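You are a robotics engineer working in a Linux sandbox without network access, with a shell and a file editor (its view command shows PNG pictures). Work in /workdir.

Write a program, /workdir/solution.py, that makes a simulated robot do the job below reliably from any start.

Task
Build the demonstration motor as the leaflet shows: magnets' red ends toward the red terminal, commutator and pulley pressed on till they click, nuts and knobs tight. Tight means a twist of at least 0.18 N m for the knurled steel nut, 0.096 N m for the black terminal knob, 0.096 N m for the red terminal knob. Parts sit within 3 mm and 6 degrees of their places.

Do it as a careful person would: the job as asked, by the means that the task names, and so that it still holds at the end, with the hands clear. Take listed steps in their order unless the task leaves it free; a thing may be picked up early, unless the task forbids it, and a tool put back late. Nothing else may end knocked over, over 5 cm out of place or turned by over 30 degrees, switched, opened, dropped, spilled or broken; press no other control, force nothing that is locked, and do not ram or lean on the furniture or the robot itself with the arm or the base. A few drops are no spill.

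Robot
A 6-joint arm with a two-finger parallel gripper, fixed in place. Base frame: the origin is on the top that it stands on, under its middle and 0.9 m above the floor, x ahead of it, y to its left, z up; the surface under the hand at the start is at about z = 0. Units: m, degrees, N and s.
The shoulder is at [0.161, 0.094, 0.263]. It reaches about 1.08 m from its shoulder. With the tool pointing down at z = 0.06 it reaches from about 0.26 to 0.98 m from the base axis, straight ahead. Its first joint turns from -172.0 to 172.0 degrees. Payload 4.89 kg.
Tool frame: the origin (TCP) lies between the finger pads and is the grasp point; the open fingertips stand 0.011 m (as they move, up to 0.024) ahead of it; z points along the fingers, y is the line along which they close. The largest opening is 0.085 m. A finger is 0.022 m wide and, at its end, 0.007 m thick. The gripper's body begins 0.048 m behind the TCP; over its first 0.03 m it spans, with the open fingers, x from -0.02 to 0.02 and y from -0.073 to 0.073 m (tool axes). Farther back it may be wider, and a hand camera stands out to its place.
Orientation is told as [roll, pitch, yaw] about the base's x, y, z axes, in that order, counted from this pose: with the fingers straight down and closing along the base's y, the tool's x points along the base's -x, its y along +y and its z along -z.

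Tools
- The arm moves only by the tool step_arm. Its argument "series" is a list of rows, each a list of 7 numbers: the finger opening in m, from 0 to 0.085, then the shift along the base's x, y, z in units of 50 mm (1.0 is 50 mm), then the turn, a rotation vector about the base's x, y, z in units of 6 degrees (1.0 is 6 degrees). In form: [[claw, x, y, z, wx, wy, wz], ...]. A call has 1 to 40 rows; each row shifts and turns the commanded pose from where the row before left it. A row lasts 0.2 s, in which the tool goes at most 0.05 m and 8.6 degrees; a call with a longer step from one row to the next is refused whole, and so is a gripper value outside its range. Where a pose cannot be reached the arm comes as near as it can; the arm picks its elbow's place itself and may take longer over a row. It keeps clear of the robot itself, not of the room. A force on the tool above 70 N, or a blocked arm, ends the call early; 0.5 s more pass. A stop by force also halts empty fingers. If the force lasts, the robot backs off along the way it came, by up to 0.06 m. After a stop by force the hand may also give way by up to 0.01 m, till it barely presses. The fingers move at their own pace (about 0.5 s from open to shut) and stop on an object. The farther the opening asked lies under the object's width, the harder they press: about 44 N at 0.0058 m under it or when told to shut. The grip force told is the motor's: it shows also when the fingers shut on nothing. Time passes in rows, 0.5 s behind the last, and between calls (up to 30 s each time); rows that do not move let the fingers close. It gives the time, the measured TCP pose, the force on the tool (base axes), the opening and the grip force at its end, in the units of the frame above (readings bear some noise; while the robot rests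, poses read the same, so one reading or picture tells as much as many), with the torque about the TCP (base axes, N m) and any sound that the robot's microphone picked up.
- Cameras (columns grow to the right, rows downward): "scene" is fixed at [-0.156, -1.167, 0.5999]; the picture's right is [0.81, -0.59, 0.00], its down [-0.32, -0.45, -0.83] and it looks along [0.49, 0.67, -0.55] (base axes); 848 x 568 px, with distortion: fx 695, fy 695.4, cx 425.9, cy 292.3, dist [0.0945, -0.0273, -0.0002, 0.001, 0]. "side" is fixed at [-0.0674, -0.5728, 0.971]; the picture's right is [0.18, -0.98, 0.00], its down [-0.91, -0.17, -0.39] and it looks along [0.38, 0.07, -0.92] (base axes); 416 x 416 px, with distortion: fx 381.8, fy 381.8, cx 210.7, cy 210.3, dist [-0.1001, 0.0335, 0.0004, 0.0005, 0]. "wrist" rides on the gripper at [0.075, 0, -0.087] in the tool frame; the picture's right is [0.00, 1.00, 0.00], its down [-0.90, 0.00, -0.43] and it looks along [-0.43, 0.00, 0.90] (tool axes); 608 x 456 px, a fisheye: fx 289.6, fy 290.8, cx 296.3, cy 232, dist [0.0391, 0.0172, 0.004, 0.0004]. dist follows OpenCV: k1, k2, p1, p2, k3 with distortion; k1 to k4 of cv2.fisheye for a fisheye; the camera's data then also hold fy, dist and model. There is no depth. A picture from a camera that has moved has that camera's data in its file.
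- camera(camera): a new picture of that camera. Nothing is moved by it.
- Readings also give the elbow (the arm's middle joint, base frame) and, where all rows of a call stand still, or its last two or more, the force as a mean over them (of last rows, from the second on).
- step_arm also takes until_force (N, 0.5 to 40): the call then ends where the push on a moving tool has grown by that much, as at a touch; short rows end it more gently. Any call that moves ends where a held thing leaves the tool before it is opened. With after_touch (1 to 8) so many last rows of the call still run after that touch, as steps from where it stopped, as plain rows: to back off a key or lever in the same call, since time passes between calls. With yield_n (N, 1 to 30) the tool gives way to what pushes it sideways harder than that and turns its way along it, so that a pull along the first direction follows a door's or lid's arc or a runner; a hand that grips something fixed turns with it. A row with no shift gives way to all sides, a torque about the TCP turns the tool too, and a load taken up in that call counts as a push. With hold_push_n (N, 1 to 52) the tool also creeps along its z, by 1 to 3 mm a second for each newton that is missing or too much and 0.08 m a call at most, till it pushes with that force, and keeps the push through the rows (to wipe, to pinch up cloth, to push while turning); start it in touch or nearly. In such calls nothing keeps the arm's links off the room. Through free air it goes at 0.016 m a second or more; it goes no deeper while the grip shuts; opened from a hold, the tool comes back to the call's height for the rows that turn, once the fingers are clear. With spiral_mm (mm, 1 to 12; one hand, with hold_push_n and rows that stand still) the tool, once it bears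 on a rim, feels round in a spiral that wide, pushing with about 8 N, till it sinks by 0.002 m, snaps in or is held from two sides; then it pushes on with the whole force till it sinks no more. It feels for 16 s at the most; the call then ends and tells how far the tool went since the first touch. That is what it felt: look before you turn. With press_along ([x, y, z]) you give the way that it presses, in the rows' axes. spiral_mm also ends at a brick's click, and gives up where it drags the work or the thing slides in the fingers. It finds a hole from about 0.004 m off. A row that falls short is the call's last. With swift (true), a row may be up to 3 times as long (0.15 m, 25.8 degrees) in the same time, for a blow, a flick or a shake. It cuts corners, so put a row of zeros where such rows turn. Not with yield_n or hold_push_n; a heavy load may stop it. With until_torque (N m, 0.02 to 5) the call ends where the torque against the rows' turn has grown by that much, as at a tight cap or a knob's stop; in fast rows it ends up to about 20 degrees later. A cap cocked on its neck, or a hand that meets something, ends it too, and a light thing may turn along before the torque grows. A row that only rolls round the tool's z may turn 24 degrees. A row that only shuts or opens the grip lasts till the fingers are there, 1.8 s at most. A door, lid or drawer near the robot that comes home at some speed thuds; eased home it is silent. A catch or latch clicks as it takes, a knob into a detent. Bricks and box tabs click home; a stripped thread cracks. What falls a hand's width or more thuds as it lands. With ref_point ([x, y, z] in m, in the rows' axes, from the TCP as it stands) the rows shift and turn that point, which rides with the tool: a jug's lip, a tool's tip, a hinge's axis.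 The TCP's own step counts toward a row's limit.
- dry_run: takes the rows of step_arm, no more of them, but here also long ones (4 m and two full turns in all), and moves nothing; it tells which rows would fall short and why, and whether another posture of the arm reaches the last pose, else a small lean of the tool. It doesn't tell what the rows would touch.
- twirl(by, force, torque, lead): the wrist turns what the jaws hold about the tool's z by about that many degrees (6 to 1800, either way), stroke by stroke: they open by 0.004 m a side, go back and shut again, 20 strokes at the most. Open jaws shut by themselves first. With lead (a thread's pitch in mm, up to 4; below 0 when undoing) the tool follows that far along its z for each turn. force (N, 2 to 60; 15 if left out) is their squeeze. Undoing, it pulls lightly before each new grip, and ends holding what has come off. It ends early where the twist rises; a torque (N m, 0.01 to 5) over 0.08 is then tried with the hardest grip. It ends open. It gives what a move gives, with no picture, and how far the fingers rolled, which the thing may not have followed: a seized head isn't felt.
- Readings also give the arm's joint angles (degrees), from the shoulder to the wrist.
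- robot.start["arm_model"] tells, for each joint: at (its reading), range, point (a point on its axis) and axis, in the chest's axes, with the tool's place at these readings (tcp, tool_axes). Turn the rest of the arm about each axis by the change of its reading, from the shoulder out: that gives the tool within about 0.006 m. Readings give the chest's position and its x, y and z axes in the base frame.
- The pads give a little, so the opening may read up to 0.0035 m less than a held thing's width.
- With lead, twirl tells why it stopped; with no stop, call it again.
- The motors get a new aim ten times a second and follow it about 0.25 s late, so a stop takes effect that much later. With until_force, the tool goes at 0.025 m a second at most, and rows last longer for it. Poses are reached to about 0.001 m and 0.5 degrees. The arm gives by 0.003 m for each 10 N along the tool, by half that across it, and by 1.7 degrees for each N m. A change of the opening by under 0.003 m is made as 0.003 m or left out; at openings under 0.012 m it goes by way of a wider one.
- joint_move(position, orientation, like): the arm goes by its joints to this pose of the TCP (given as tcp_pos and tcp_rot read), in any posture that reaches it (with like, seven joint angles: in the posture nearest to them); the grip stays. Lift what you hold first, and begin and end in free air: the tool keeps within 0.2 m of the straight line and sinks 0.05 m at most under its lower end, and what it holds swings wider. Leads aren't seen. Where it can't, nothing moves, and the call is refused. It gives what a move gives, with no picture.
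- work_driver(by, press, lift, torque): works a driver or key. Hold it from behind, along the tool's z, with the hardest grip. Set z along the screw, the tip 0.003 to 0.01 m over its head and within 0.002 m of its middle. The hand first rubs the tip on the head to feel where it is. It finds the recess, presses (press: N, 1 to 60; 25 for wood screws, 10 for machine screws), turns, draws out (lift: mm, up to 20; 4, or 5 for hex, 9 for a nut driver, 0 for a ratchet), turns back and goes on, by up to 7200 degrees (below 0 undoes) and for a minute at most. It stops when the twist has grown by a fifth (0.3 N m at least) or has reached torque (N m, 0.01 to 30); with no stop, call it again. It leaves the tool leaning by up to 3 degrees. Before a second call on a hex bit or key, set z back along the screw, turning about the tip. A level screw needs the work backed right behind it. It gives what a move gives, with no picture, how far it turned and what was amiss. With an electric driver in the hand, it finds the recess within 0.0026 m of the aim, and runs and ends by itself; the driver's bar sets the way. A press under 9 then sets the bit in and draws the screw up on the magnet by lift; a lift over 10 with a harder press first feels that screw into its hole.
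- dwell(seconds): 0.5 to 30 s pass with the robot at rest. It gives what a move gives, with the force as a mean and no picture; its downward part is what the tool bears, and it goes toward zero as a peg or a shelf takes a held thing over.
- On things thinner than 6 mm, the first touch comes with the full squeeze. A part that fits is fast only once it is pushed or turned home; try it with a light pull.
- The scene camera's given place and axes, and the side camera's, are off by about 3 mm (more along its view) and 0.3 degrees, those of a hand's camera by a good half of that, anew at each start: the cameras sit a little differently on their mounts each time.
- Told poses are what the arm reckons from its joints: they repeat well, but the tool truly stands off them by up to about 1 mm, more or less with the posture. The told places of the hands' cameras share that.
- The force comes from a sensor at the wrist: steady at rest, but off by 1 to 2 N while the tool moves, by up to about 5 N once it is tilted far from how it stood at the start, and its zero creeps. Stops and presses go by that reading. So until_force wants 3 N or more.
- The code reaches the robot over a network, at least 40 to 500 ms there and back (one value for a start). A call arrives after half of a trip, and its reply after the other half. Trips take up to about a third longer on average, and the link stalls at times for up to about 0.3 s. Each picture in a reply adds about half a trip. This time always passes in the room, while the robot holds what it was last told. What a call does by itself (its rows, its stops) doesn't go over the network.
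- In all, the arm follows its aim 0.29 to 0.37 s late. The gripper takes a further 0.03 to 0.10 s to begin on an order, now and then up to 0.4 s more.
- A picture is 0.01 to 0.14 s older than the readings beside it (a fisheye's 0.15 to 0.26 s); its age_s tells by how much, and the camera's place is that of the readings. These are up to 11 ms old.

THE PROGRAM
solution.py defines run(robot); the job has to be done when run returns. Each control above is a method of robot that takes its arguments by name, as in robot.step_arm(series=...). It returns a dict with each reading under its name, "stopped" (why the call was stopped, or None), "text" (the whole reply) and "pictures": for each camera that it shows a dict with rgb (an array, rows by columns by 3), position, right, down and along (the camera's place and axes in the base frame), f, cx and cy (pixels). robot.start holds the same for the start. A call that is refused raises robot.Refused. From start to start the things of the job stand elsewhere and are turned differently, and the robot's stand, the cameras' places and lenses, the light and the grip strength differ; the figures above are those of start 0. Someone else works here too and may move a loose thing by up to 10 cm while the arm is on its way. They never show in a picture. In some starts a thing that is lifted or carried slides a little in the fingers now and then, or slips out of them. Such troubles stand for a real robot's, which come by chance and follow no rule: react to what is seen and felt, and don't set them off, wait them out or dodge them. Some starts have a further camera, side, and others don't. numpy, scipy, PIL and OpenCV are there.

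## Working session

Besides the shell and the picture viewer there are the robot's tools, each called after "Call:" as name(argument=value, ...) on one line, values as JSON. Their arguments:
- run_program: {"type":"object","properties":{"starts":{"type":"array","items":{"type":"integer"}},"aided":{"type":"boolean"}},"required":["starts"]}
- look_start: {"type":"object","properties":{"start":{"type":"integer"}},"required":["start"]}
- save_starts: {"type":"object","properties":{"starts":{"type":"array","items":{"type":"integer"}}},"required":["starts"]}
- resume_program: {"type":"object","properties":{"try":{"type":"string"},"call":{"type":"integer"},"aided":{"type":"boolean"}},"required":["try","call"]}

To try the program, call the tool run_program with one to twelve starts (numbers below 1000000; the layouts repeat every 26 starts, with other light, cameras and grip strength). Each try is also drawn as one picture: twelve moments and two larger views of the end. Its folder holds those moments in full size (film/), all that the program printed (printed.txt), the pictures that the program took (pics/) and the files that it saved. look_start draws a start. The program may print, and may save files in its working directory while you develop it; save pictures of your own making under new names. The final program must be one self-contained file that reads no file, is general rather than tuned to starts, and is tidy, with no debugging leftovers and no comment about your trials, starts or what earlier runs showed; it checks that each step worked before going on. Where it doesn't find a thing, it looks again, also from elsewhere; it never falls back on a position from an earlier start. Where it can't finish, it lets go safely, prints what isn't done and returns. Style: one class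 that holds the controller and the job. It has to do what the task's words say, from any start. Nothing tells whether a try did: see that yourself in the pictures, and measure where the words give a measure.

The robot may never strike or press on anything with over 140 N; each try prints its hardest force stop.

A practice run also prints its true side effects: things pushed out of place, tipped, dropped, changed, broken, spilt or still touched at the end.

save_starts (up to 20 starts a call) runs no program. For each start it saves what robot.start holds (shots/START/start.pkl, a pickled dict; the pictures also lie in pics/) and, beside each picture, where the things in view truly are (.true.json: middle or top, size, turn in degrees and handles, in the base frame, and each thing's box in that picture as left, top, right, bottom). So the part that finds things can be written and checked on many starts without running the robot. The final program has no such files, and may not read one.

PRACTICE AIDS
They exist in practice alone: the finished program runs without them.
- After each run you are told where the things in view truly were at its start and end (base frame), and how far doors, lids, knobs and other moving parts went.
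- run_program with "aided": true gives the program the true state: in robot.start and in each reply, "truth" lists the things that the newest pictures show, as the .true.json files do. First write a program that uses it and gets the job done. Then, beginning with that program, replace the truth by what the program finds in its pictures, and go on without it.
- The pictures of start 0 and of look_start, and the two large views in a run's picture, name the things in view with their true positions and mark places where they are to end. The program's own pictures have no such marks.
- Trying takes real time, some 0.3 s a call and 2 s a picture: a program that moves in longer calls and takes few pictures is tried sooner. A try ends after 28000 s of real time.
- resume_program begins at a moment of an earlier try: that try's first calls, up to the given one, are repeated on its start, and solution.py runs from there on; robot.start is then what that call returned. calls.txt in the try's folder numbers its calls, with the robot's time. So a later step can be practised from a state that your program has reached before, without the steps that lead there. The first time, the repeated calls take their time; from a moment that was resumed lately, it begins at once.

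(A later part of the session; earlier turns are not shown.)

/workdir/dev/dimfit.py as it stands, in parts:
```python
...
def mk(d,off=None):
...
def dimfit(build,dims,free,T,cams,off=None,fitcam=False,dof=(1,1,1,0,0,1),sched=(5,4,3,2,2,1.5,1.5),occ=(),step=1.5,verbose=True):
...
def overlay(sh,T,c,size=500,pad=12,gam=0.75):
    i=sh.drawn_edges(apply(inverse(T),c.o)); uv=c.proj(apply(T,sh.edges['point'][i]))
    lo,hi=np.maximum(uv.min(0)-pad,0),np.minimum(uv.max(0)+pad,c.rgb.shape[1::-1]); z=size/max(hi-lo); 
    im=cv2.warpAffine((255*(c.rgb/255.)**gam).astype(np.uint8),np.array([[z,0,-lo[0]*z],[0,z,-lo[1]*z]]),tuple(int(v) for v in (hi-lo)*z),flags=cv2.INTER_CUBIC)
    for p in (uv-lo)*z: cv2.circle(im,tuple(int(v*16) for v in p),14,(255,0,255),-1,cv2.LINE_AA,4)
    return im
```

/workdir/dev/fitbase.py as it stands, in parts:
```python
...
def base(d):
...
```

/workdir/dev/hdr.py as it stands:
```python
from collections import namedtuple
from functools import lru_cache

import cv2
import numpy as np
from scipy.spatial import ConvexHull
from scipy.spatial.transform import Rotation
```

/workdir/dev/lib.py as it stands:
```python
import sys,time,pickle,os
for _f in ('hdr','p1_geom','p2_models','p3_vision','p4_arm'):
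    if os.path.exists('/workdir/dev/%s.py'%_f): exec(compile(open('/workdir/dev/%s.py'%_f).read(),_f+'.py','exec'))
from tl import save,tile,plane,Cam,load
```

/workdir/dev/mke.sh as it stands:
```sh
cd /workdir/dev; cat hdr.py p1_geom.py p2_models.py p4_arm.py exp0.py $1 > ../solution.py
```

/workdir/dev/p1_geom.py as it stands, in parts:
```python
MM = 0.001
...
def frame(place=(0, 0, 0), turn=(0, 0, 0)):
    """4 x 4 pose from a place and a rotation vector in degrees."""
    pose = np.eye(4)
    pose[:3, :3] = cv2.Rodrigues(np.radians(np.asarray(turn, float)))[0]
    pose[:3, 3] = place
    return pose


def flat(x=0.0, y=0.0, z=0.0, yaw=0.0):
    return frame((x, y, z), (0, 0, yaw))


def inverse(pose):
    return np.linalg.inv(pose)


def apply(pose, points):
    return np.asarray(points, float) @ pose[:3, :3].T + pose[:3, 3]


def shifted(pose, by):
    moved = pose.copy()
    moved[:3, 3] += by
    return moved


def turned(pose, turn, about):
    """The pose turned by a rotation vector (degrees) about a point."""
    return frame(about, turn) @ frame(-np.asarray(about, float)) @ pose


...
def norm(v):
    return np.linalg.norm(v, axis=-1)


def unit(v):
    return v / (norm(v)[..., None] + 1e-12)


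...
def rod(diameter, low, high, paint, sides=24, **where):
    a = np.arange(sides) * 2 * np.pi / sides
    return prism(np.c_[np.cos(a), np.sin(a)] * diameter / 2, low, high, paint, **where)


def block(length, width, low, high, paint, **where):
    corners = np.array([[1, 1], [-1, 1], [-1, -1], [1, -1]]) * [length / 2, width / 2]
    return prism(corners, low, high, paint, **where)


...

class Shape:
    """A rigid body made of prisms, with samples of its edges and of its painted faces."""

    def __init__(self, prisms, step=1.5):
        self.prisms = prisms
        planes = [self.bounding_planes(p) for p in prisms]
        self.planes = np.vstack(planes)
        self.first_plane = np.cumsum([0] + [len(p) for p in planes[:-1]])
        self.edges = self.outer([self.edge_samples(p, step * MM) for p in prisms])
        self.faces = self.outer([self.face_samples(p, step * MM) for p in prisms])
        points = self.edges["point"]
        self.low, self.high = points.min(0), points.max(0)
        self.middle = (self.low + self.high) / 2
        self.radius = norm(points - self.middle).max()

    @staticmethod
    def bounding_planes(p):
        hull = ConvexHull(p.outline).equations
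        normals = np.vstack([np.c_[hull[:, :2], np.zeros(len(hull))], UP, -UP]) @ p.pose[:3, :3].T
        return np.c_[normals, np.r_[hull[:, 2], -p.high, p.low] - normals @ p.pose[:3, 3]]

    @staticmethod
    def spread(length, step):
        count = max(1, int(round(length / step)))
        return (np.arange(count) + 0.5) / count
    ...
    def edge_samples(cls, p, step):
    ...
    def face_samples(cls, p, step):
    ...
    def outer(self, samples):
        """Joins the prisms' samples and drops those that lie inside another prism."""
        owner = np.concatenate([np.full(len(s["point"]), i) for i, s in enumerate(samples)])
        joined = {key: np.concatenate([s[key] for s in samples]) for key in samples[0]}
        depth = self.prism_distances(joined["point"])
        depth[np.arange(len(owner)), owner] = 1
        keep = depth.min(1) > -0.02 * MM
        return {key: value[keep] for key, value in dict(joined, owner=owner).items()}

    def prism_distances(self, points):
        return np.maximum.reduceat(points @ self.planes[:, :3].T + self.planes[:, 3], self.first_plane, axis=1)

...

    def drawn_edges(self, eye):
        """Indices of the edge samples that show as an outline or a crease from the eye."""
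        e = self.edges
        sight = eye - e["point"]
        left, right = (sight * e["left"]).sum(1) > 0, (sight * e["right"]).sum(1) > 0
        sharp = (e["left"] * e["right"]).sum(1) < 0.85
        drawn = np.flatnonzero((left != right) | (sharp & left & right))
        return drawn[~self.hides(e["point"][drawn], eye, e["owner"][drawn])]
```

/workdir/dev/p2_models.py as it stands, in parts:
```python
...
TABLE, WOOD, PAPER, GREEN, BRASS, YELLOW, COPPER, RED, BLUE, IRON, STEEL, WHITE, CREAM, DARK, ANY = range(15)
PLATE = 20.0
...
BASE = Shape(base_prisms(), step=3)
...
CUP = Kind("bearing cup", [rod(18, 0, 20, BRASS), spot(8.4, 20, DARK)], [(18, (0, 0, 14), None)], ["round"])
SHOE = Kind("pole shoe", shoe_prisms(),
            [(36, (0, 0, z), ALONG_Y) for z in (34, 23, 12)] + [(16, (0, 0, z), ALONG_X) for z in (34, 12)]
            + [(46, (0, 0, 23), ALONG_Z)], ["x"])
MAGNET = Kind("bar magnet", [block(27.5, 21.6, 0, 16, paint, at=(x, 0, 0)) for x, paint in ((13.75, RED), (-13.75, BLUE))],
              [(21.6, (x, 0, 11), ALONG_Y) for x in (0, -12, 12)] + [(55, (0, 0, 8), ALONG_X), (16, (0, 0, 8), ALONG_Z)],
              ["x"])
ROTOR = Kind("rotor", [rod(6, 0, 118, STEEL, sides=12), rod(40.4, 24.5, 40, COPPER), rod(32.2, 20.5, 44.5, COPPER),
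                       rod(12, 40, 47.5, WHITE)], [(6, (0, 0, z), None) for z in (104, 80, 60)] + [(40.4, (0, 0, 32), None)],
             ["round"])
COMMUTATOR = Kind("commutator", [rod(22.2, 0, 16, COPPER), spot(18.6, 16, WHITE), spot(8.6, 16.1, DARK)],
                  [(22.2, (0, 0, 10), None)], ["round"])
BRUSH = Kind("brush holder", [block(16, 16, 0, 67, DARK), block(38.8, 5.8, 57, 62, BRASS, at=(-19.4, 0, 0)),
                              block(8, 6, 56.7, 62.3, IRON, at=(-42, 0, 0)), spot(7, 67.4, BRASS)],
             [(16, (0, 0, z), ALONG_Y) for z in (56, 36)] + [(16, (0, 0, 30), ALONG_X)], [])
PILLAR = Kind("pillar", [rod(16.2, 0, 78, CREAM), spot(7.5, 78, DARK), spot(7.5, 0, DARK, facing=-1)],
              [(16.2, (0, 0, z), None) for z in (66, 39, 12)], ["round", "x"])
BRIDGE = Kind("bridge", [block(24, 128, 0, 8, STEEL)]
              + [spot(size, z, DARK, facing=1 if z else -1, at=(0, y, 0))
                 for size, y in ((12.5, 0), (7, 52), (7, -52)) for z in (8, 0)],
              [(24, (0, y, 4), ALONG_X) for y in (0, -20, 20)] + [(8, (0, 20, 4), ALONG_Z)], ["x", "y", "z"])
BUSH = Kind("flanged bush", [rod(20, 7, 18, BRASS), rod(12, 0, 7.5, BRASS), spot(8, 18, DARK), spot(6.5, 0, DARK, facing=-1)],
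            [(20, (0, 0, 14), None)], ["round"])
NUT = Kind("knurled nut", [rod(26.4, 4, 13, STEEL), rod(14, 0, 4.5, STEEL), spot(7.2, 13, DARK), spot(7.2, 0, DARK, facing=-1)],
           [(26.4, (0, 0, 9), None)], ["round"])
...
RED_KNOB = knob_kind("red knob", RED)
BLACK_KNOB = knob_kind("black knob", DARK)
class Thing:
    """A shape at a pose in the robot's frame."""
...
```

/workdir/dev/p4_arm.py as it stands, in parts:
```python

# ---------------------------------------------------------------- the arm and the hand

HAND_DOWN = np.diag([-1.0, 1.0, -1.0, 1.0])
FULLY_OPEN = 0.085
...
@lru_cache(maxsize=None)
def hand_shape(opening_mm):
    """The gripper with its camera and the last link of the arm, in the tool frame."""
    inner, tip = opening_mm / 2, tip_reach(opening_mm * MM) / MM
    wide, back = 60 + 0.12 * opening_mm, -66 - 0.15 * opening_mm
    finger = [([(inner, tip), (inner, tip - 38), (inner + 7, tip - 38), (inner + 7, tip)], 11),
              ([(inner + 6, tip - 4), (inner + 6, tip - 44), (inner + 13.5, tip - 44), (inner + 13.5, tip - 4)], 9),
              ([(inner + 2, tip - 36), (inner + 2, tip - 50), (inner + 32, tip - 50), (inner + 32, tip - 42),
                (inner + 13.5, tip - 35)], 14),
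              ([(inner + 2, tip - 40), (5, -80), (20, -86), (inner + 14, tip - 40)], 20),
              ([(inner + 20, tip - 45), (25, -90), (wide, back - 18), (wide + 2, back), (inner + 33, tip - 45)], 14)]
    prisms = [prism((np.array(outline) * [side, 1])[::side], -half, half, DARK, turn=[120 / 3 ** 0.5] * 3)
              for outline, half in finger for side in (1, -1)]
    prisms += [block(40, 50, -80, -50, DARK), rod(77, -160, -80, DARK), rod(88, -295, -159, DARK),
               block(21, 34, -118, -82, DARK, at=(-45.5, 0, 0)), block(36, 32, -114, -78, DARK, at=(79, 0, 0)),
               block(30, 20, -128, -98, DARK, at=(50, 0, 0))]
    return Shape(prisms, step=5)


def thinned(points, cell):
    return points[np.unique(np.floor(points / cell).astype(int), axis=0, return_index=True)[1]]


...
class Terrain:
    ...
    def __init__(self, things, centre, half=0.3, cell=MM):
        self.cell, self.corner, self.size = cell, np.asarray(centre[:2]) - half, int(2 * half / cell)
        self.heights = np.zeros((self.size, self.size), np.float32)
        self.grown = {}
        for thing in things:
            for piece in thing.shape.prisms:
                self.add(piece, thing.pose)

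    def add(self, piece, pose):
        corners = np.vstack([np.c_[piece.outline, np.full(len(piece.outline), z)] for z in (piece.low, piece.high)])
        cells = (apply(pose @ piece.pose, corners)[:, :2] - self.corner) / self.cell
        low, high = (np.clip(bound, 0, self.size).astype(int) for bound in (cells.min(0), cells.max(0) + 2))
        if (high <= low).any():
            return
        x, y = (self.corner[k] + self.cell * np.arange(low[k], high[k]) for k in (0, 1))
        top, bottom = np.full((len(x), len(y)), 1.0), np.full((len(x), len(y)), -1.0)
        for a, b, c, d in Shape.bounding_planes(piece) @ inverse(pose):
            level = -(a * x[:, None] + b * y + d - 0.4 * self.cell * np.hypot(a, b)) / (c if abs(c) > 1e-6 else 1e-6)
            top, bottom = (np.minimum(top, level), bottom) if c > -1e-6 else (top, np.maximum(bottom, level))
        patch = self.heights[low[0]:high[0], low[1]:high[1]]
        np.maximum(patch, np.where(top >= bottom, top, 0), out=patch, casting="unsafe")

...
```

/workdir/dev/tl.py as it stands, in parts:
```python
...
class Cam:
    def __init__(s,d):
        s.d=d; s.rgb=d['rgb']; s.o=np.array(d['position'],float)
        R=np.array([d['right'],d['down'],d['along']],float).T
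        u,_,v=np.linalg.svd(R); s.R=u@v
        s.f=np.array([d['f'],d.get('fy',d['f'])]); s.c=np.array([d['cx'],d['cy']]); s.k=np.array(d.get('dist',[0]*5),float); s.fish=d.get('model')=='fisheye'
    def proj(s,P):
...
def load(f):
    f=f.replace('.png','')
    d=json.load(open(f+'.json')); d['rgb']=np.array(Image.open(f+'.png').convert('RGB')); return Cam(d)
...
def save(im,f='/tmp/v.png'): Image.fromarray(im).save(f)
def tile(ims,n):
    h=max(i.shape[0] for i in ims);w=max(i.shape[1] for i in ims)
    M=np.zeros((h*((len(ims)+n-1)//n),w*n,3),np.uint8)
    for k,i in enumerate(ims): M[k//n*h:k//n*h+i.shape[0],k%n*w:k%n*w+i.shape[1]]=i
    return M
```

Call:
resume_program(try="012_start0", call=19)

```text
start 0: the program ran to its end; ended at 95 s after 34 calls; force stops 0; side effects: motor shoe0 is still touched; picture: runs/014_start0/film.png
truly, at the start (base frame, m): bearing cup middle [0.419, -0.575, 0.01], turned 103.0 degrees; wound rotor middle [0.431, -0.624, 0.059], turned 177.0 degrees; pole shoe middle [0.451, -0.469, 0.023], turned 133.0 degrees; bar magnet middle [0.438, -0.261, 0.017], turned -151.0 degrees; brush holder middle [0.379, -0.718, 0.043], turned 90.0 degrees; bridge pillar middle [0.432, -0.704, 0.048], turned -90.0 degrees; pole shoe middle [0.268, -0.273, 0.032], turned -56.0 degrees; bar magnet middle [0.344, -0.366, 0.017], turned 119.0 degrees; brush holder middle [0.325, -0.718, 0.043], turned 90.0 degrees; bridge pillar middle [0.432, -0.77, 0.048], turned -90.0 degrees; bearing bridge middle [0.317, -0.775, 0.022], turned -90.0 degrees; flanged bush middle [0.105, -0.584, 0.009], turned -44.0 degrees; copper commutator middle [0.377, -0.234, 0.008], turned -118.0 degrees; knurled steel nut middle [0.289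, -0.876, 0.007], turned -49.0 degrees; black terminal knob middle [0.379, -0.624, 0.009], turned -27.0 degrees; knurled steel nut middle [0.363, -0.885, 0.007], turned -80.0 degrees
truly, at the end (base frame, m): bearing cup middle [0.282, -0.525, 0.03], turned 92.0 degrees; wound rotor middle [0.431, -0.624, 0.059], turned 177.0 degrees; pole shoe middle [0.278, -0.553, 0.066], turned -90.0 degrees; bar magnet middle [0.438, -0.261, 0.017], turned -151.0 degrees; brush holder middle [0.379, -0.718, 0.043], turned 90.0 degrees; bridge pillar middle [0.432, -0.704, 0.048], turned -90.0 degrees; pole shoe middle [0.268, -0.273, 0.032], turned -56.0 degrees; bar magnet middle [0.344, -0.366, 0.017], turned 119.0 degrees; brush holder middle [0.325, -0.718, 0.043], turned 90.0 degrees; bridge pillar middle [0.432, -0.77, 0.048], turned -90.0 degrees; bearing bridge middle [0.317, -0.775, 0.022], turned -90.0 degrees; flanged bush middle [0.105, -0.584, 0.009], turned -44.0 degrees; copper commutator middle [0.377, -0.234, 0.008], turned -118.0 degrees; knurled steel nut middle [0.289, -0.876, 0.007], turned -49.0 degrees; black terminal knob middle [0.379, -0.624, 0.009], turned -27.0 degrees; knurled steel nut middle [0.363, -0.885, 0.007], turned -80.0 degrees
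26.7 0 [26.7  0.5 29.6] [-0.45, 1.13, 4.6] [ 0.12 -0.07  0.  ]
27.5 0 [28.1  0.1 29.5] [2.08, 0.49, 3.9] [-0.01 -0.04  0.01]
28.3 0 [28.1  0.3 29.5] [1.64, 0.89, 5.7] [ 0.2   0.03 -0.01]
29 0 [29.1 -0.  29.8] [3.01, 0.43, 4.11] [-0.03 -0.11  0.  ]
30 0 [30.  -1.1 30.4] [0.47, 1.79, 4.28] [ 0.    0.11 -0.03]
31 0 [31.   0.5 29.3] [0.36, 0.75, 4.94] [ 0.13  0.1  -0.02]
32 0 [32.3  0.5 25.1] [2.0, -1.89, -0.59] [-0.09 -0.19 -0.04]
29 1.5 [28.5  0.9 29.4] [-0.99, 0.77, 6.6] [ 0.15 -0.05  0.  ]
29 3 [29.2  3.1 30.5] [-1.54, 1.73, 4.96] [ 0.   -0.01  0.02]
29 -1.5 [29.  -2.  30.4] [0.36, 1.22, 4.32] [ 0.    0.08 -0.01]
29 -3 [29.  -2.6 30.5] [0.66, 0.95, 4.14] [-0.05  0.21 -0.03]
```

```bash
cd /workdir/dev; python - <<'E'
from lib import *
np.set_printoptions(precision=2,suppress=True)
B0=flat(.28115,-.52465,0,-90.19)
P=pickle.load(open('/workdir/runs/013_start0/pics.pkl','rb')); Q=pickle.load(open('/workdir/runs/012_start0/pics.pkl','rb'));R=pickle.load(open('/workdir/runs/009_start0/pics.pkl','rb'))
for d in (R['shoe1_hand'],Q['shoe1_hand'],P['a'],Q['shoe2_hand']):
    T=inverse(B0)@d['tool']; print(T[:3,3]*1000,T[:3,0],apply(inverse(T),[[0,.052,.121],[0,-.052,.121]]).ravel()*1000)
import dimfit
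c=dimfit.mk(P['s']); a=dimfit.overlay(Shape(hand_shape(36).prisms[:11],2),P['s']['tool'],c,800,40,0.5)
b=(255*(P['a']['rgb']/255.)**.5).astype(np.uint8)
save(np.hstack([a[:800],cv2.resize(b,(1067,800),interpolation=cv2.INTER_CUBIC)[:a.shape[0]]]))
E
```

```text
[27.25  0.24 81.6 ] [-1.    0.01  0.  ] [ 27.67  51.47 -39.48  27.1  -52.52 -39.12]
[28.55  0.54 81.7 ] [-1.  0.  0.] [ 28.78  51.4  -39.2   28.58 -52.6  -39.2 ]
[27.35 -0.16 76.5 ] [-1.   -0.01  0.  ] [ 27.15  52.34 -44.41  27.86 -51.65 -44.4 ]
[-31.35  -0.45  80.9 ] [-1.  0.  0.] [-31.11  52.44 -40.3  -31.31 -51.56 -40.12]
```

View /tmp/v.png

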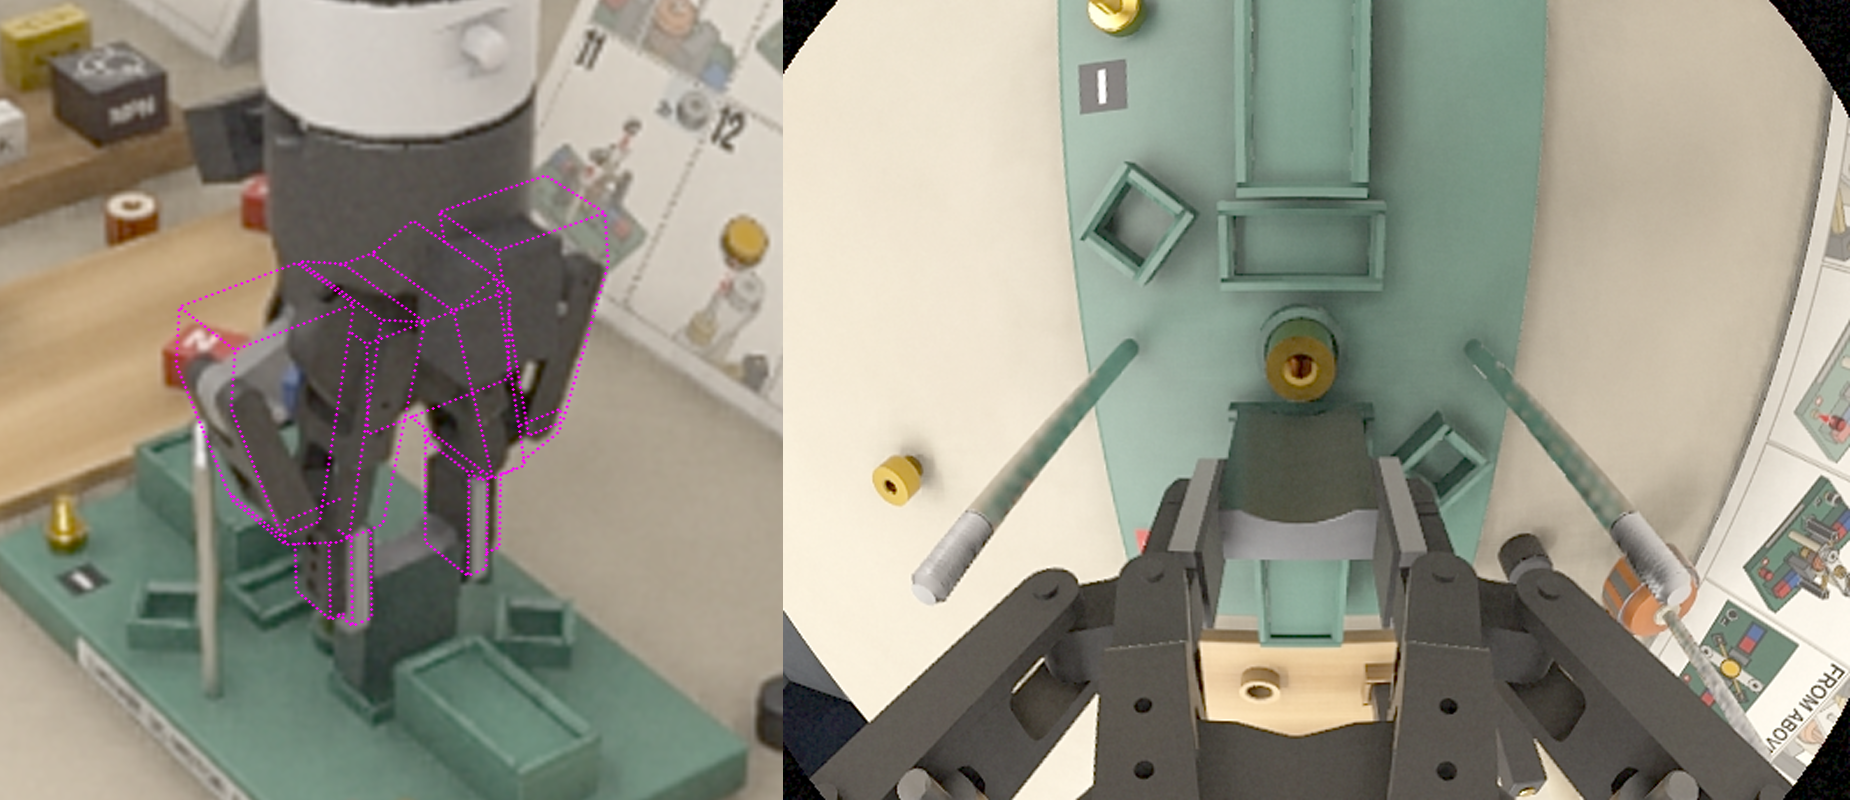

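```bash
cd /workdir/dev; python - <<'E'
from dimfit import *
from fitparts import shoe
import lib
_,TB,off=pickle.load(open('base.pkl','rb'))
P=pickle.load(open('/workdir/runs/013_start0/pics.pkl','rb')); Q=pickle.load(open('/workdir/runs/012_start0/pics.pkl','rb'))
ims=[]
for d,yaw in ((P['c0'],0),(Q['shoe2_hand'],180)):
    c=mk(d,off); c.mask[:]=True; H=d['tool']; T=H@lib.HAND_DOWN@flat(0,0,-.0465,0 if yaw==0 else 180)
    dd=dict(t=16,w=36,h=46,cw=26,dp=4); occ=[(lib.hand_shape(36),H)]
    _,T2,_,sh=dimfit(shoe,dd,[],T,[c],off,dof=(1,1,1,1,1,1),sched=(8,6,4,3,2,2),occ=occ,verbose=False)
    print((inverse(T)@T2).round(4)); ims+=[overlay(sh,T,c,400),overlay(sh,T2,c,400)]
save(tile(ims,4))
E
```

```text
[[ 1. -0.  0.  0.]
 [-0.  1.  0. -0.]
 [-0. -0.  1.  0.]
 [ 0.  0.  0.  1.]]
[[ 1. -0.  0.  0.]
 [-0.  1.  0.  0.]
 [ 0.  0.  1.  0.]
 [ 0.  0.  0.  1.]]
```

View /tmp/v.png

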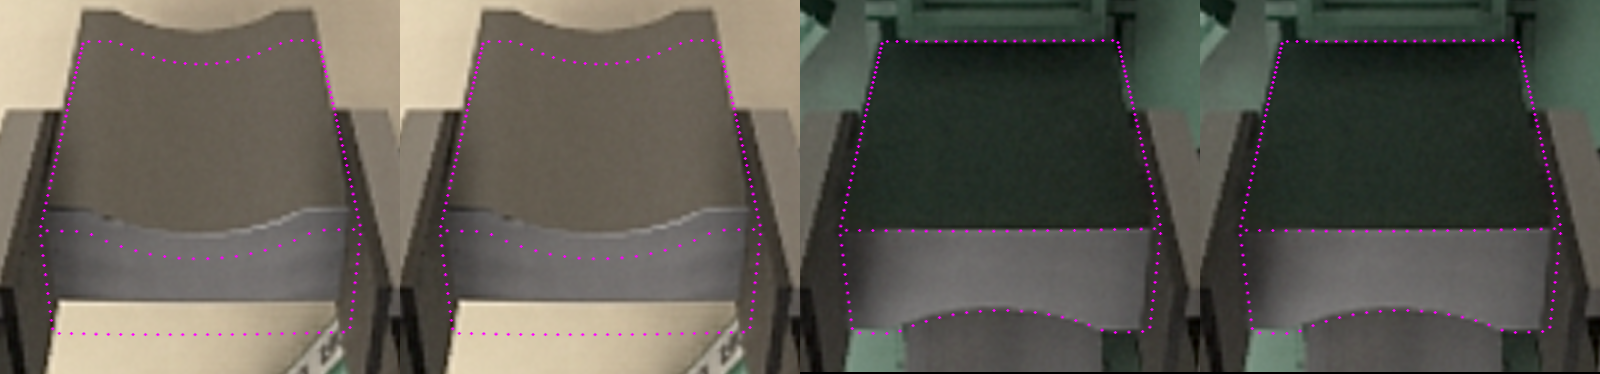

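```bash
cd /workdir/dev
python - <<'E'
from lib import *
np.set_printoptions(precision=2,suppress=True,linewidth=200)
for S in (28,39,45,48):
    L=pickle.load(open('/workdir/runs/008_start%d/log.pkl'%S,'rb')); B=L['B']; out=[]
    P=apply(B,[[x,y,0] for x in np.arange(-.3,.4,.01) for y in np.arange(-.28,.2,.01) if y<-.13 or x>.31 or (abs(x)<.11 and y>.09)])
    for d in L['views']:
        c=Cam(d); u=c.proj(P); ok=(u[:,1]>0)&(u[:,1]<270)&(np.hypot(*(u-[296,232]).T)<295)
        f=np.log(c.rgb[u[ok,1].astype(int),u[ok,0].astype(int)]+8.); f=np.c_[f.mean(1),f[:,0]-f[:,1],f[:,2]-f[:,1]]
        out.append(np.r_[np.median(f,0),(np.percentile(f,90,axis=0)-np.percentile(f,10,axis=0))/2.56] if ok.sum()>20 else np.zeros(6))
    print(S); print(np.array(out).T)
E
```

```text
28
[[ 5.14  4.88  5.    4.96  4.93  4.98  4.88  4.79  4.79  4.66  4.69  4.77  4.67]
 [ 0.11  0.12  0.11  0.12  0.11  0.11  0.11  0.12  0.12  0.12  0.12  0.12  0.12]
 [-0.18 -0.19 -0.18 -0.18 -0.18 -0.18 -0.18 -0.18 -0.19 -0.19 -0.2  -0.18 -0.19]
 [ 0.06  0.22  0.3   0.24  0.06  0.06  0.1   0.22  0.22  0.26  0.23  0.2   0.24]
 [ 0.01  0.01  0.02  0.01  0.01  0.01  0.01  0.02  0.02  0.02  0.02  0.02  0.02]
 [ 0.01  0.02  0.02  0.02  0.01  0.01  0.01  0.02  0.02  0.02  0.02  0.02  0.04]]
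39
[[ 5.04  4.87  5.05  5.08  5.05  5.    5.08  4.84  4.94  4.76  4.81  4.72  4.89]
 [ 0.08  0.09  0.08  0.08  0.08  0.08  0.08  0.08  0.09  0.09  0.09  0.09  0.09]
 [-0.11 -0.12 -0.11 -0.11 -0.11 -0.11 -0.11 -0.11 -0.12 -0.12 -0.12 -0.12 -0.12]
 [ 0.11  0.17  0.23  0.21  0.12  0.09  0.07  0.25  0.23  0.15  0.16  0.13  0.25]
 [ 0.01  0.01  0.01  0.01  0.01  0.01  0.01  0.01  0.01  0.01  0.01  0.01  0.01]
 [ 0.01  0.01  0.02  0.01  0.01  0.01  0.01  0.02  0.02  0.01  0.01  0.02  0.02]]
45
[[ 4.93  4.69  4.86  4.96  4.93  4.88  4.8   4.88  4.7   4.77  4.64  4.69  4.66]
 [ 0.15  0.16  0.15  0.16  0.15  0.15  0.15  0.15  0.16  0.16  0.17  0.16  0.16]
 [-0.2  -0.21 -0.2  -0.2  -0.2  -0.21 -0.21 -0.2  -0.21 -0.21 -0.22 -0.21 -0.22]
 [ 0.06  0.22  0.28  0.19  0.05  0.05  0.06  0.26  0.23  0.2   0.27  0.29  0.3 ]
 [ 0.01  0.03  0.02  0.01  0.01  0.01  0.01  0.01  0.02  0.02  0.06  0.02  0.17]
 [ 0.01  0.05  0.02  0.01  0.01  0.01  0.01  0.02  0.02  0.02  0.04  0.02  0.02]]
48
[[ 4.9   4.81  4.85  4.76  4.89  4.85  4.9   4.83  4.73  4.57  4.66  4.74  4.68]
 [ 0.07  0.08  0.07  0.08  0.07  0.07  0.07  0.07  0.08  0.08  0.08  0.07  0.08]
 [-0.2  -0.21 -0.2  -0.2  -0.2  -0.2  -0.2  -0.2  -0.21 -0.21 -0.22 -0.2  -0.21]
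 [ 0.07  0.18  0.21  0.18  0.07  0.07  0.08  0.28  0.21  0.16  0.13  0.22  0.22]
 [ 0.01  0.01  0.02  0.02  0.01  0.01  0.01  0.02  0.02  0.02  0.02  0.02  0.02]
 [ 0.01  0.02  0.03  0.02  0.01  0.01  0.01  0.03  0.02  0.02  0.02  0.02  0.02]]
```

```bash
cd /workdir/dev; python - <<'E'
s=open('p1_geom.py').read()
a=s.index('class Shape:'); b=s.index('    @staticmethod\n    def bounding_planes')
s=s[:a]+'''class Solid:
    """Convex pieces, each given by its bounding planes."""

    def __init__(self, hulls):
        self.hulls = hulls
        self.planes = np.vstack(hulls)
        self.first_plane = np.cumsum([0] + [len(hull) for hull in hulls[:-1]])

    def piece_distances(self, points):
        return np.maximum.reduceat(points @ self.planes[:, :3].T + self.planes[:, 3], self.first_plane, axis=1)

    def distance(self, points):
        """Lower bound of each point's distance from the body; negative inside."""
        return self.piece_distances(points).min(1)

    def hides(self, points, eye, owner=None):
        """Which of the points the body hides from the eye; a point's own piece doesn't count."""
        if not len(points):
            return np.zeros(0, bool)
        height = points @ self.planes[:, :3].T + self.planes[:, 3] + 0.3 * MM
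        climb = (eye - points) @ self.planes[:, :3].T
        crossing = -height / np.where(np.abs(climb) < 1e-9, 1e-9, climb)
        falling = climb <= -1e-9
        enter = np.maximum.reduceat(np.where(falling, crossing, 0.0), self.first_plane, axis=1)
        leave = np.minimum.reduceat(np.where(falling, 1.0, crossing), self.first_plane, axis=1)
        through = np.maximum(enter, 0) < np.minimum(leave, 1)
        if owner is not None:
            through[np.arange(len(points)), owner] = False
        return through.any(1)


class Shape(Solid):
    """A rigid body made of prisms, with samples of its edges and of its painted faces."""

    def __init__(self, prisms, step=1.5):
        super().__init__([self.bounding_planes(p) for p in prisms])
        self.prisms = prisms
        self.corners = [apply(p.pose, [(*xy, z) for xy in p.outline for z in (p.low, p.high)]) for p in prisms]
        self.centres = np.array([corners.mean(0) for corners in self.corners])
        self.radii = np.array([norm(corners - corners.mean(0)).max() for corners in self.corners])
        self.edges = self.outer([self.edge_samples(p, step * MM) for p in prisms])
        self.faces = self.outer([self.face_samples(p, step * MM) for p in prisms])
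        self.points = np.vstack(self.corners)
        self.low, self.high = self.points.min(0), self.points.max(0)
        self.middle = (self.low + self.high) / 2
        self.radius = norm(self.points - self.middle).max()

'''+s[b:]
a=s.index('    def prism_distances'); b=s.index('    def drawn_edges')
s=s[:a]+s[b:]
s=s.replace('self.prism_distances','self.piece_distances')
s+='''
    def shown_faces(self, eye):
        """Indices of the face samples that show from the eye."""
        f = self.faces
        facing = np.flatnonzero(((eye - f["point"]) * f["area"]).sum(1) > 0)
        return facing[~self.hides(f["point"][facing], eye, f["owner"][facing])]
'''
open('p1_geom.py','w').write(s)
s=open('p4_arm.py').read()
s=s.replace('''            for piece in thing.shape.prisms:
                self.add(piece, thing.pose)

    def add(self, piece, pose):
        corners = np.vstack([np.c_[piece.outline, np.full(len(piece.outline), z)] for z in (piece.low, piece.high)])
        cells = (apply(pose @ piece.pose, corners)[:, :2] - self.corner) / self.cell
''','''            for corners, hull in zip(thing.shape.corners, thing.shape.hulls):
                self.add(apply(thing.pose, corners), hull @ inverse(thing.pose))

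    def add(self, corners, hull):
        cells = (corners[:, :2] - self.corner) / self.cell
''').replace("in Shape.bounding_planes(piece) @ inverse(pose):","in hull:")
# split the hand out so that the vision can use it
a=s.index('# ----'); b=s.index('def thinned')
hand=s[a:b]; s=s[:a]+'# ---------------------------------------------------------------- the arm\n\n'+s[b:]
hand=hand.replace('the arm and the hand','the hand').replace('''def hand_shape(opening_mm):
    """The gripper with its camera and the last link of the arm, in the tool frame."""''','''def hand_shape(opening_mm, whole=True):
    """The fingers in the tool frame; if whole, with the camera and the last link of the arm."""''').replace('''    prisms += [block(40, 50, -80, -50, DARK), rod(77, -160, -80, DARK), rod(88, -295, -159, DARK),
               block(21, 34, -118, -82, DARK, at=(-45.5, 0, 0)), block(36, 32, -114, -78, DARK, at=(79, 0, 0)),
               block(30, 20, -128, -98, DARK, at=(50, 0, 0))]
''','''    prisms.append(block(40, 50, -80, -50, DARK))
    if whole:
        prisms += [rod(77, -160, -80, DARK), rod(88, -295, -159, DARK), block(21, 34, -118, -82, DARK, at=(-45.5, 0, 0)),
                   block(36, 32, -114, -78, DARK, at=(79, 0, 0)), block(30, 20, -128, -98, DARK, at=(50, 0, 0))]
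''')
open('p4_arm.py','w').write(s)
open('p2_models.py','a').write('\n\n'+hand.rstrip()+'\n')
E
cat > p3_vision.py <<'E'


# ---------------------------------------------------------------- pictures

TABLE_COLOUR = np.array([170.0, 152.0, 126.0])
SHADE_LOW, SHADE_STEP, SHADE_BINS = np.array([2.3, -0.9, -1.9]), np.array([0.15, 0.025, 0.025]), (26, 112, 120)
#PAINTS


def tones(rgb):
    """Brightness, and red and blue against green, all as logarithms."""
    logs = np.log(rgb + 10.0)
    return np.stack([logs.mean(-1), logs[..., 0] - logs[..., 1], logs[..., 2] - logs[..., 1]], -1)


@lru_cache(maxsize=None)
def paint_table():
    """For each paint and shade: from -1, surely another paint, to 1, surely this one."""
    shades = SHADE_LOW + SHADE_STEP * (np.indices(SHADE_BINS).reshape(3, -1).T + 0.5)
    density = np.full((ANY, len(shades)), 1e-3)
    for paint, blobs in PAINTS.items():
        for share, *blob in blobs:
            middle, spread = np.array(blob[:3]), np.array(blob[3:])
            offness = (((shades - middle) / spread) ** 2).sum(1)
            density[paint] += share / 15.75 / spread.prod() * (1 + offness / 10) ** -6.5
    common = np.full(ANY, 0.02)
    common[[TABLE, WOOD, GREEN, PAPER]] = 0.45, 0.2, 0.1, 0.05
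    odds = density / (common @ density + 0.01 - common[:, None] * density)
    return np.vstack([np.clip(np.log(odds) / 2.5, -1, 1), np.zeros(len(shades))]).astype(np.float32)


class View:
    """A picture with its camera. A picture of the hand's camera also knows the tool's pose and opening."""

    def __init__(self, picture, tool=None, opening=FULLY_OPEN):
        self.picture, self.tool, self.opening = picture, tool, opening
        self.smooth = cv2.GaussianBlur(picture["rgb"].astype(np.float32), (0, 0), 0.6)
        self.focal = np.array([picture["f"], picture.get("fy", picture["f"])])
        self.centre = np.array([picture["cx"], picture["cy"]])
        self.lens = np.r_[picture.get("dist", []), np.zeros(5)]
        self.fisheye = picture.get("model") == "fisheye"
        self.size = np.array(self.smooth.shape[1::-1])
        self.shade = None
        self.mount(np.zeros(6))
        self.lit = np.zeros(self.size[::-1], np.uint8)
        self.lit[3:-3, 3:-3] = 1
        if self.fisheye:
            self.lit *= norm(np.indices(self.size).T - self.centre) < 1.06 * self.focal[0]
        self.clear = self.lit.copy()
        if tool is not None:
            for piece in hand_shape(round(opening / MM), False).corners:
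                outline = cv2.convexHull(self.project(apply(tool, piece)).astype(np.int32))
                cv2.fillConvexPoly(self.clear, outline, 0)
                cv2.polylines(self.clear, [outline], True, 0, 11)

    def mount(self, offset):
        """Sets how the camera sits off its told place: a shift and a turn (radians) in its own axes."""
        told = Rotation.from_matrix(np.array([self.picture[k] for k in ("right", "down", "along")]).T)
        self.eye = self.picture["position"] + told.apply(offset[:3])
        self.axes = (told * Rotation.from_rotvec(offset[3:])).as_matrix()

    def project(self, points):
        x, y, z = np.moveaxis((points - self.eye) @ self.axes, -1, 0)
        k = self.lens
        if self.fisheye:
            radius = np.hypot(x, y) + 1e-12
            angle = np.arctan2(radius, z)
            scale = angle / radius * np.polyval([k[3], k[2], k[1], k[0], 1], angle * angle)
            return np.stack([x * scale, y * scale], -1) * self.focal + self.centre
        x, y = (np.clip(v / np.maximum(z, 1e-6), -1.2, 1.2) for v in (x, y))
        square = x * x + y * y
        scale = np.polyval([k[4], k[1], k[0], 1], square)
        return np.stack([x * scale + 2 * k[2] * x * y + k[3] * (square + 2 * x * x),
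                         y * scale + 2 * k[3] * x * y + k[2] * (square + 2 * y * y)], -1) * self.focal + self.centre

    def pixel(self, spots):
        """Index of the pixels at these spots; spots outside fall on the border, which is never clear."""
        column, row = (np.clip(spots[..., k] + 0.5, 0, self.size[k] - 1).astype(int) for k in (0, 1))
        return row, column

    def sees(self, points):
        return self.clear[self.pixel(self.project(points))] > 0

    def balance(self, table):
        """Sorts the pixels into shades, given the colour that the table has for this camera."""
        rgb = self.smooth * (TABLE_COLOUR / table).astype(np.float32)
        first = tones(rgb[::4, ::4]) - tones(TABLE_COLOUR)
        bare = (norm(first[..., 1:]) < 0.04) & (np.abs(first[..., 0]) < 0.6) & (self.clear[::4, ::4] > 0)
        if bare.mean() > 0.03:
            rgb *= np.exp(-np.percentile(first[bare, 0], 70))
        bins = ((tones(rgb) - SHADE_LOW) / SHADE_STEP).astype(int)
        self.shade = np.ravel_multi_index(np.moveaxis(bins, -1, 0), SHADE_BINS, mode="clip").astype(np.int32)
        self.balanced = rgb

    def blockers(self, things, middle, radius):
        """The pieces of these things that may stand between the eye and a ball."""
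        sight, hulls = middle - self.eye, []
        for thing in things:
            centres = apply(thing.pose, thing.shape.centres) - self.eye
            along = np.clip(centres @ sight / (sight @ sight), 0, 1)
            near = np.flatnonzero(norm(centres - along[:, None] * sight) < thing.shape.radii + radius)
            hulls += [thing.shape.hulls[k] @ inverse(thing.pose) for k in near]
        return Solid(hulls) if hulls else None

    def edges_near(self, spots, normals, reach):
        """For each spot: how far along its normal the likeliest edge lies, and how plain it is (0 to 1)."""
        steps = np.arange(-reach - 1, reach + 1.01, 0.5)
        line = (spots[:, None] + steps[:, None] * normals[:, None]).astype(np.float32)
        profile = cv2.remap(self.smooth, line[..., 0], line[..., 1], cv2.INTER_CUBIC, borderMode=cv2.BORDER_REPLICATE)
        slope = norm(profile[:, 2:] - profile[:, :-2])
        before, here, after, steps = slope[:, :-2], slope[:, 1:-1], slope[:, 2:], steps[2:-2]
        merit = ((here >= before) & (here > after)) * np.sqrt(here) * np.exp(-(steps / reach) ** 2)
        best = np.arange(len(spots)), merit.argmax(1)
        bend = np.minimum((before - 2 * here + after)[best], -1e-6)
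        offset = steps[best[1]] + np.clip(0.25 * (before - after)[best] / bend, -0.25, 0.25)
        contrast = (here[best] - 2.5) / (5 + 0.1 * profile.mean((1, 2)))
        return offset, np.clip(contrast, 0, 1) * (merit[best] > 0)


class Sighting:
    """One thing in one picture, with whatever may hide it."""

    def __init__(self, thing, view, others=(), held=False):
        self.shape, self.view = thing.shape, view
        self.usable = view.lit if held else view.clear
        fingers = [Thing(hand_shape(round(view.opening / MM), False), view.tool)] if held else []
        self.blockers = view.blockers([*others, *fingers], thing.middle, thing.shape.radius + 5 * MM)

    def open_to_view(self, points):
        spots = self.view.project(points)
        seen = self.usable[self.view.pixel(spots)] > 0
        if self.blockers:
            seen[seen] = ~self.blockers.hides(points[seen], self.view.eye)
        return seen, spots[seen]

    def edges(self, pose, reach):
        """The visible edge samples: place, normal in the picture, length in pixels, offset found, plainness."""
        drawn = self.shape.drawn_edges(apply(inverse(pose), self.view.eye))
        points = apply(pose, self.shape.edges["point"][drawn])
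        seen, spots = self.open_to_view(points)
        if not seen.any():
            return None
        points = points[seen]
        run = self.view.project(points + self.shape.edges["run"][drawn[seen]] @ pose[:3, :3].T) - spots
        normals = unit(run)[:, ::-1] * [1, -1]
        return points, normals, np.minimum(norm(run), 4), *self.view.edges_near(spots, normals, reach)

    def match(self, pose):
        """Sums over the visible edges (length, length borne out) and faces (area, area of the right paint)."""
        found = self.edges(pose, 2.0)
        if found is None:
            return np.zeros(4)
        _, _, length, offset, plain = found
        faces, eye = self.shape.faces, apply(inverse(pose), self.view.eye)
        shown = self.shape.shown_faces(eye)
        seen, spots = self.open_to_view(apply(pose, faces["point"][shown]))
        shown = shown[seen]
        sight = eye - faces["point"][shown]
        area = (sight * faces["area"][shown]).sum(1) / norm(sight) ** 3 * self.view.focal.prod()
        paint = paint_table()[faces["paint"][shown], self.view.shade[self.view.pixel(spots)]]
        return np.array([length.sum(), length @ (plain * np.exp(-(offset / 1.2) ** 2)), area.sum(), area @ paint])


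def likeness(sightings, pose):
    """How well the pictures bear out the edges (0 to 1) and the paint (-1 to 1) of a thing at this pose."""
    length, borne_out, area, painted = sum((s.match(pose) for s in sightings), np.zeros(4))
    return borne_out / (length + 10), painted / (area + 10)


def fit_edges(sightings, pose, spread, reaches, axes=np.eye(3), mount=None):
    """Moves the pose till the shape's edges lie on those in the pictures.

    spread: how far it may be off along (mm) and about (degrees) the given axes. reaches: how many pixels far each
    round looks. With mount, the camera's own offset is found too and written into it.
    """
    shape = sightings[0].shape
    pivot, start = apply(pose, shape.middle), pose
    scale = np.r_[np.multiply(spread[:3], MM), np.radians(spread[3:]), np.repeat([2 * MM, 0.005], 3) * (mount is not None)]
    state = np.zeros(12)
    if mount is not None:
        state[6:] = mount / scale[6:]
    for reach in reaches:
        rows, offsets, weights = [], [], []
        for sighting in sightings:
            found, view = sighting.edges(pose, reach), sighting.view
            if found is None:
                continue
            points, normals, length, offset, plain = found
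            spots = view.project(points + np.vstack([np.zeros(3), 1e-5 * np.eye(3)])[:, None])
            slope = ((spots[1:] - spots[0]) * normals).sum(-1).T / 1e-5
            rows.append(np.c_[slope @ axes, np.cross(points - apply(pose, shape.middle), slope) @ axes,
                              -slope @ view.axes, -np.cross(points - view.eye, slope) @ view.axes] * scale)
            offsets.append(offset)
            weights.append(length * plain / 3)
        if not rows:
            break
        rows, offsets, weights = np.vstack(rows), np.concatenate(offsets), np.concatenate(weights)
        step = np.zeros(12)
        for tolerance in (0.8 * reach, 0.5 * reach, 0.3 * reach, 0.3 * reach):
            trust = weights / (1 + ((offsets - rows @ step) / tolerance) ** 2)
            step = np.linalg.solve(rows.T @ (rows * trust[:, None]) + np.eye(12), rows.T @ (trust * offsets) - state)
        state += step
        change = state * scale
        pose = shifted(turned(start, np.degrees(axes @ change[3:6]), pivot), axes @ change[:3])
        if mount is not None:
            mount[:] = change[6:]
            for sighting in sightings:
                sighting.view.mount(mount)
    return pose
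E
cat > data.py <<'E'
from lib import *
import json,glob
np.set_printoptions(precision=2,suppress=True,linewidth=200)
STARTS=(28,31,33,35,39,41,45,46,48,49,50)
NAMES={'bearing cup':CUP,'wound rotor':ROTOR,'pole shoe':SHOE,'bar magnet':MAGNET,'brush holder':BRUSH,'bridge pillar':PILLAR,'bearing bridge':BRIDGE,'flanged bush':BUSH,'copper commutator':COMMUTATOR,'knurled steel nut':NUT,'black terminal knob':BLACK_KNOB,'red terminal knob':RED_KNOB}
def truth(S):
    out={}
    for f in glob.glob('/workdir/shots/%d/pics/*.true.json'%(S%26)):
        for t in json.load(open(f))['things']:
            k=NAMES.get(t['name'])
            if k is None: continue
            T=flat(*t['centre'],t['yaw'])@frame(-k.shape.middle); th=Thing(k.shape,T,k); th.tilt=t['tilt']; out[tuple(t['centre'])]=th
    return list(out.values())
def views(S):
    L=pickle.load(open('/workdir/runs/008_start%d/log.pkl'%S,'rb')); return L['B'],[View(d,d['tool']) for d in L['views']]
def draw(things,v,size=None,pad=10,gam=.75):
    uv=[v.project(apply(t.pose,t.shape.edges['point'][t.shape.drawn_edges(apply(inverse(t.pose),v.eye))])) for t in things]; a=np.vstack(uv)
    if size: lo,hi=a.min(0)-pad,a.max(0)+pad; z=size/max(hi-lo); lo=(lo+hi)/2-size/z/2; dim=(size,size)
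    else: lo=np.zeros(2); z=1.5; dim=tuple(int(k) for k in v.size*z)
    im=cv2.warpAffine((255*(v.picture['rgb']/255.)**gam).astype(np.uint8),np.array([[z,0,-lo[0]*z],[0,z,-lo[1]*z]]),dim,flags=cv2.INTER_CUBIC)
    for p in (a-lo)*z:
        if abs(p).max()<3000: cv2.circle(im,tuple(int(q*16) for q in p),10,(255,0,255),-1,cv2.LINE_AA,4)
    return im
E
cat > label.py <<'E'
from data import *
R={}; samples={p:[] for p in range(ANY)}
for S in STARTS:
    B,V=views(S); mount=np.zeros(6); base=Thing(BASE,B); t0=time.time()
    sg=[Sighting(base,v) for v in V if v.sees(apply(B,[[0,0,.02],[.06,0,.02],[-.06,0,.02]])).sum()>=2]
    base.pose=fit_edges(sg,B,(10,10,0,0,0,5),(10,8,6,4)); base.pose=fit_edges(sg,base.pose,(5,5,0,0,0,2),(4,3,2,2,1.5),mount=mount)
    for v in V: v.mount(mount)
    B=base.pose
    P=apply(B,[[x,y,0] for x in np.arange(-.3,.4,.01) for y in np.arange(-.28,.2,.01) if y<-.13 or x>.31 or (abs(x)<.11 and y>.09)])
    cols=np.vstack([v.smooth[v.pixel(v.project(P))][v.sees(P)] for v in V]); f=tones(cols); m=np.median(f,0); table=np.median(cols[(norm(f[:,1:]-m[1:])<.02)&(f[:,0]>m[0])],0)
    for v in V: v.balance(table)
    th=truth(S); dev=[]
    for t in th:
        if t.tilt>3: continue
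        vs=sorted([v for v in V if v.sees(t.middle)],key=lambda v:norm(v.eye-t.middle))[:4]; oth=[o for o in th if o is not t]+[base]
        sg=[Sighting(t,v,oth) for v in vs]
        if not sg: continue
        p=fit_edges(sg,t.pose,(3,3,0,0,0,0 if t.kind.round else 3),(4,3,2,1.5)); dev.append((p-t.pose)[:2,3]*1000); t.pose=p
        for s in sg:
            v=s.view; eye=apply(inverse(p),v.eye); sh=t.shape.shown_faces(eye); seen,sp=s.open_to_view(apply(p,t.shape.faces['point'][sh])); sh=sh[seen]
            if not len(sh): continue
            e=v.project(apply(p,t.shape.edges['point'][t.shape.drawn_edges(eye)])); far=norm(sp[:,None]-e).min(1)>1.6
            w=(unit(eye-t.shape.faces['point'][sh])*t.shape.faces['area'][sh]).sum(1); keep=far&(np.random.rand(len(w))<w/w.max())
            f=tones(v.balanced[v.pixel(sp)])
            for pa in set(t.shape.faces['paint'][sh]): samples[pa].append(f[keep&(t.shape.faces['paint'][sh]==pa)])
    def add(pa,P,n=1500):
        for v in V:
            ok=v.sees(P)&(norm(P-v.eye)<.4); b=v.blockers(th+[base]*(pa!=GREEN),P.mean(0),1)
            ok[ok]=~b.hides(P[ok],v.eye); f=tones(v.balanced[v.pixel(v.project(P[ok]))]); samples[pa].append(f[np.random.permutation(len(f))[:n//10]])
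    add(TABLE,P); add(GREEN,apply(B,BASE.faces['point'][(BASE.faces['paint']==GREEN)&(BASE.faces['area'][:,2]>=0)][::9]))
    add(WOOD,apply(B,[[s*x,y,.009] for s in (1,-1) for x in np.arange(.19,.235,.005) for y in np.arange(-.06,.09,.005)]))
    add(PAPER,apply(B@flat(0,.208)@frame(turn=(-29,0,0)),[[x,0,z] for x in np.arange(-.2,.2,.003) for z in (.003,.004)]))
    dev=np.array(dev); print(S,'mount',mount[:3]*1000,np.degrees(mount[3:]),'table',table,'dev',np.median(dev,0),np.abs(dev-np.median(dev,0)).max(0),'%.1fs'%(time.time()-t0))
    R[S]=dict(B=B,mount=mount,table=table)
pickle.dump(R,open('cal.pkl','wb')); pickle.dump({k:np.vstack(v) for k,v in samples.items() if v},open('samples.pkl','wb'))
E
python label.py
```

```text
28 mount [-0.16  0.97 -3.35] [-0.07 -0.08  0.03] table [159.26 141.36 116.48] dev [ 0.63 -0.14] [0.66 0.85] 2.8s
31 mount [-0.56  0.67 -1.77] [-0.12  0.15  0.12] table [136.51 120.07  94.17] dev [-0.51 -1.31] [0.75 0.56] 2.8s
33 mount [ 1.24  0.32 -3.07] [-0.02 -0.   -0.14] table [163.17 147.49 128.05] dev [-0.62  0.15] [0.68 0.89] 2.6s
35 mount [ 0.89 -2.09 -1.53] [-0.35  0.02 -0.14] table [149.84 132.88 109.46] dev [-1.07  0.21] [1.8  0.97] 3.0s
39 mount [ 0.28 -0.35 -0.96] [-0.24 -0.03  0.18] table [162.19 149.35 132.68] dev [ 0.33 -0.61] [0.61 0.52] 2.7s
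41 mount [-0.39 -1.14 -0.15] [-0.41  0.01  0.1 ] table [164.34 149.67 124.73] dev [-0.62 -0.15] [0.72 0.93] 2.8s
45 mount [ 0.93 -0.4  -2.21] [-0.14  0.07 -0.18] table [155.3  132.28 106.59] dev [-0.4   1.19] [1.44 1.21] 3.0s
46 mount [0.5  1.17 3.05] [ 0.05  0.01 -0.3 ] table [168.06 143.42 115.25] dev [-0.41  0.54] [0.97 0.62] 2.8s
48 mount [ 1.16 -2.64 -2.16] [-0.56 -0.11  0.16] table [141.11 130.46 105.28] dev [-0.6  -0.86] [0.69 0.94] 2.7s
49 mount [-0.11 -0.4  -1.91] [-0.16  0.12  0.02] table [173.56 152.12 119.77] dev [0.63 0.75] [0.87 0.98] 2.8s
50 mount [ 1.43  0.46 -5.94] [-0.05 -0.19 -0.05] table [187.04 162.3  133.61] dev [-0.74  0.07] [0.69 0.92] 3.0s
```

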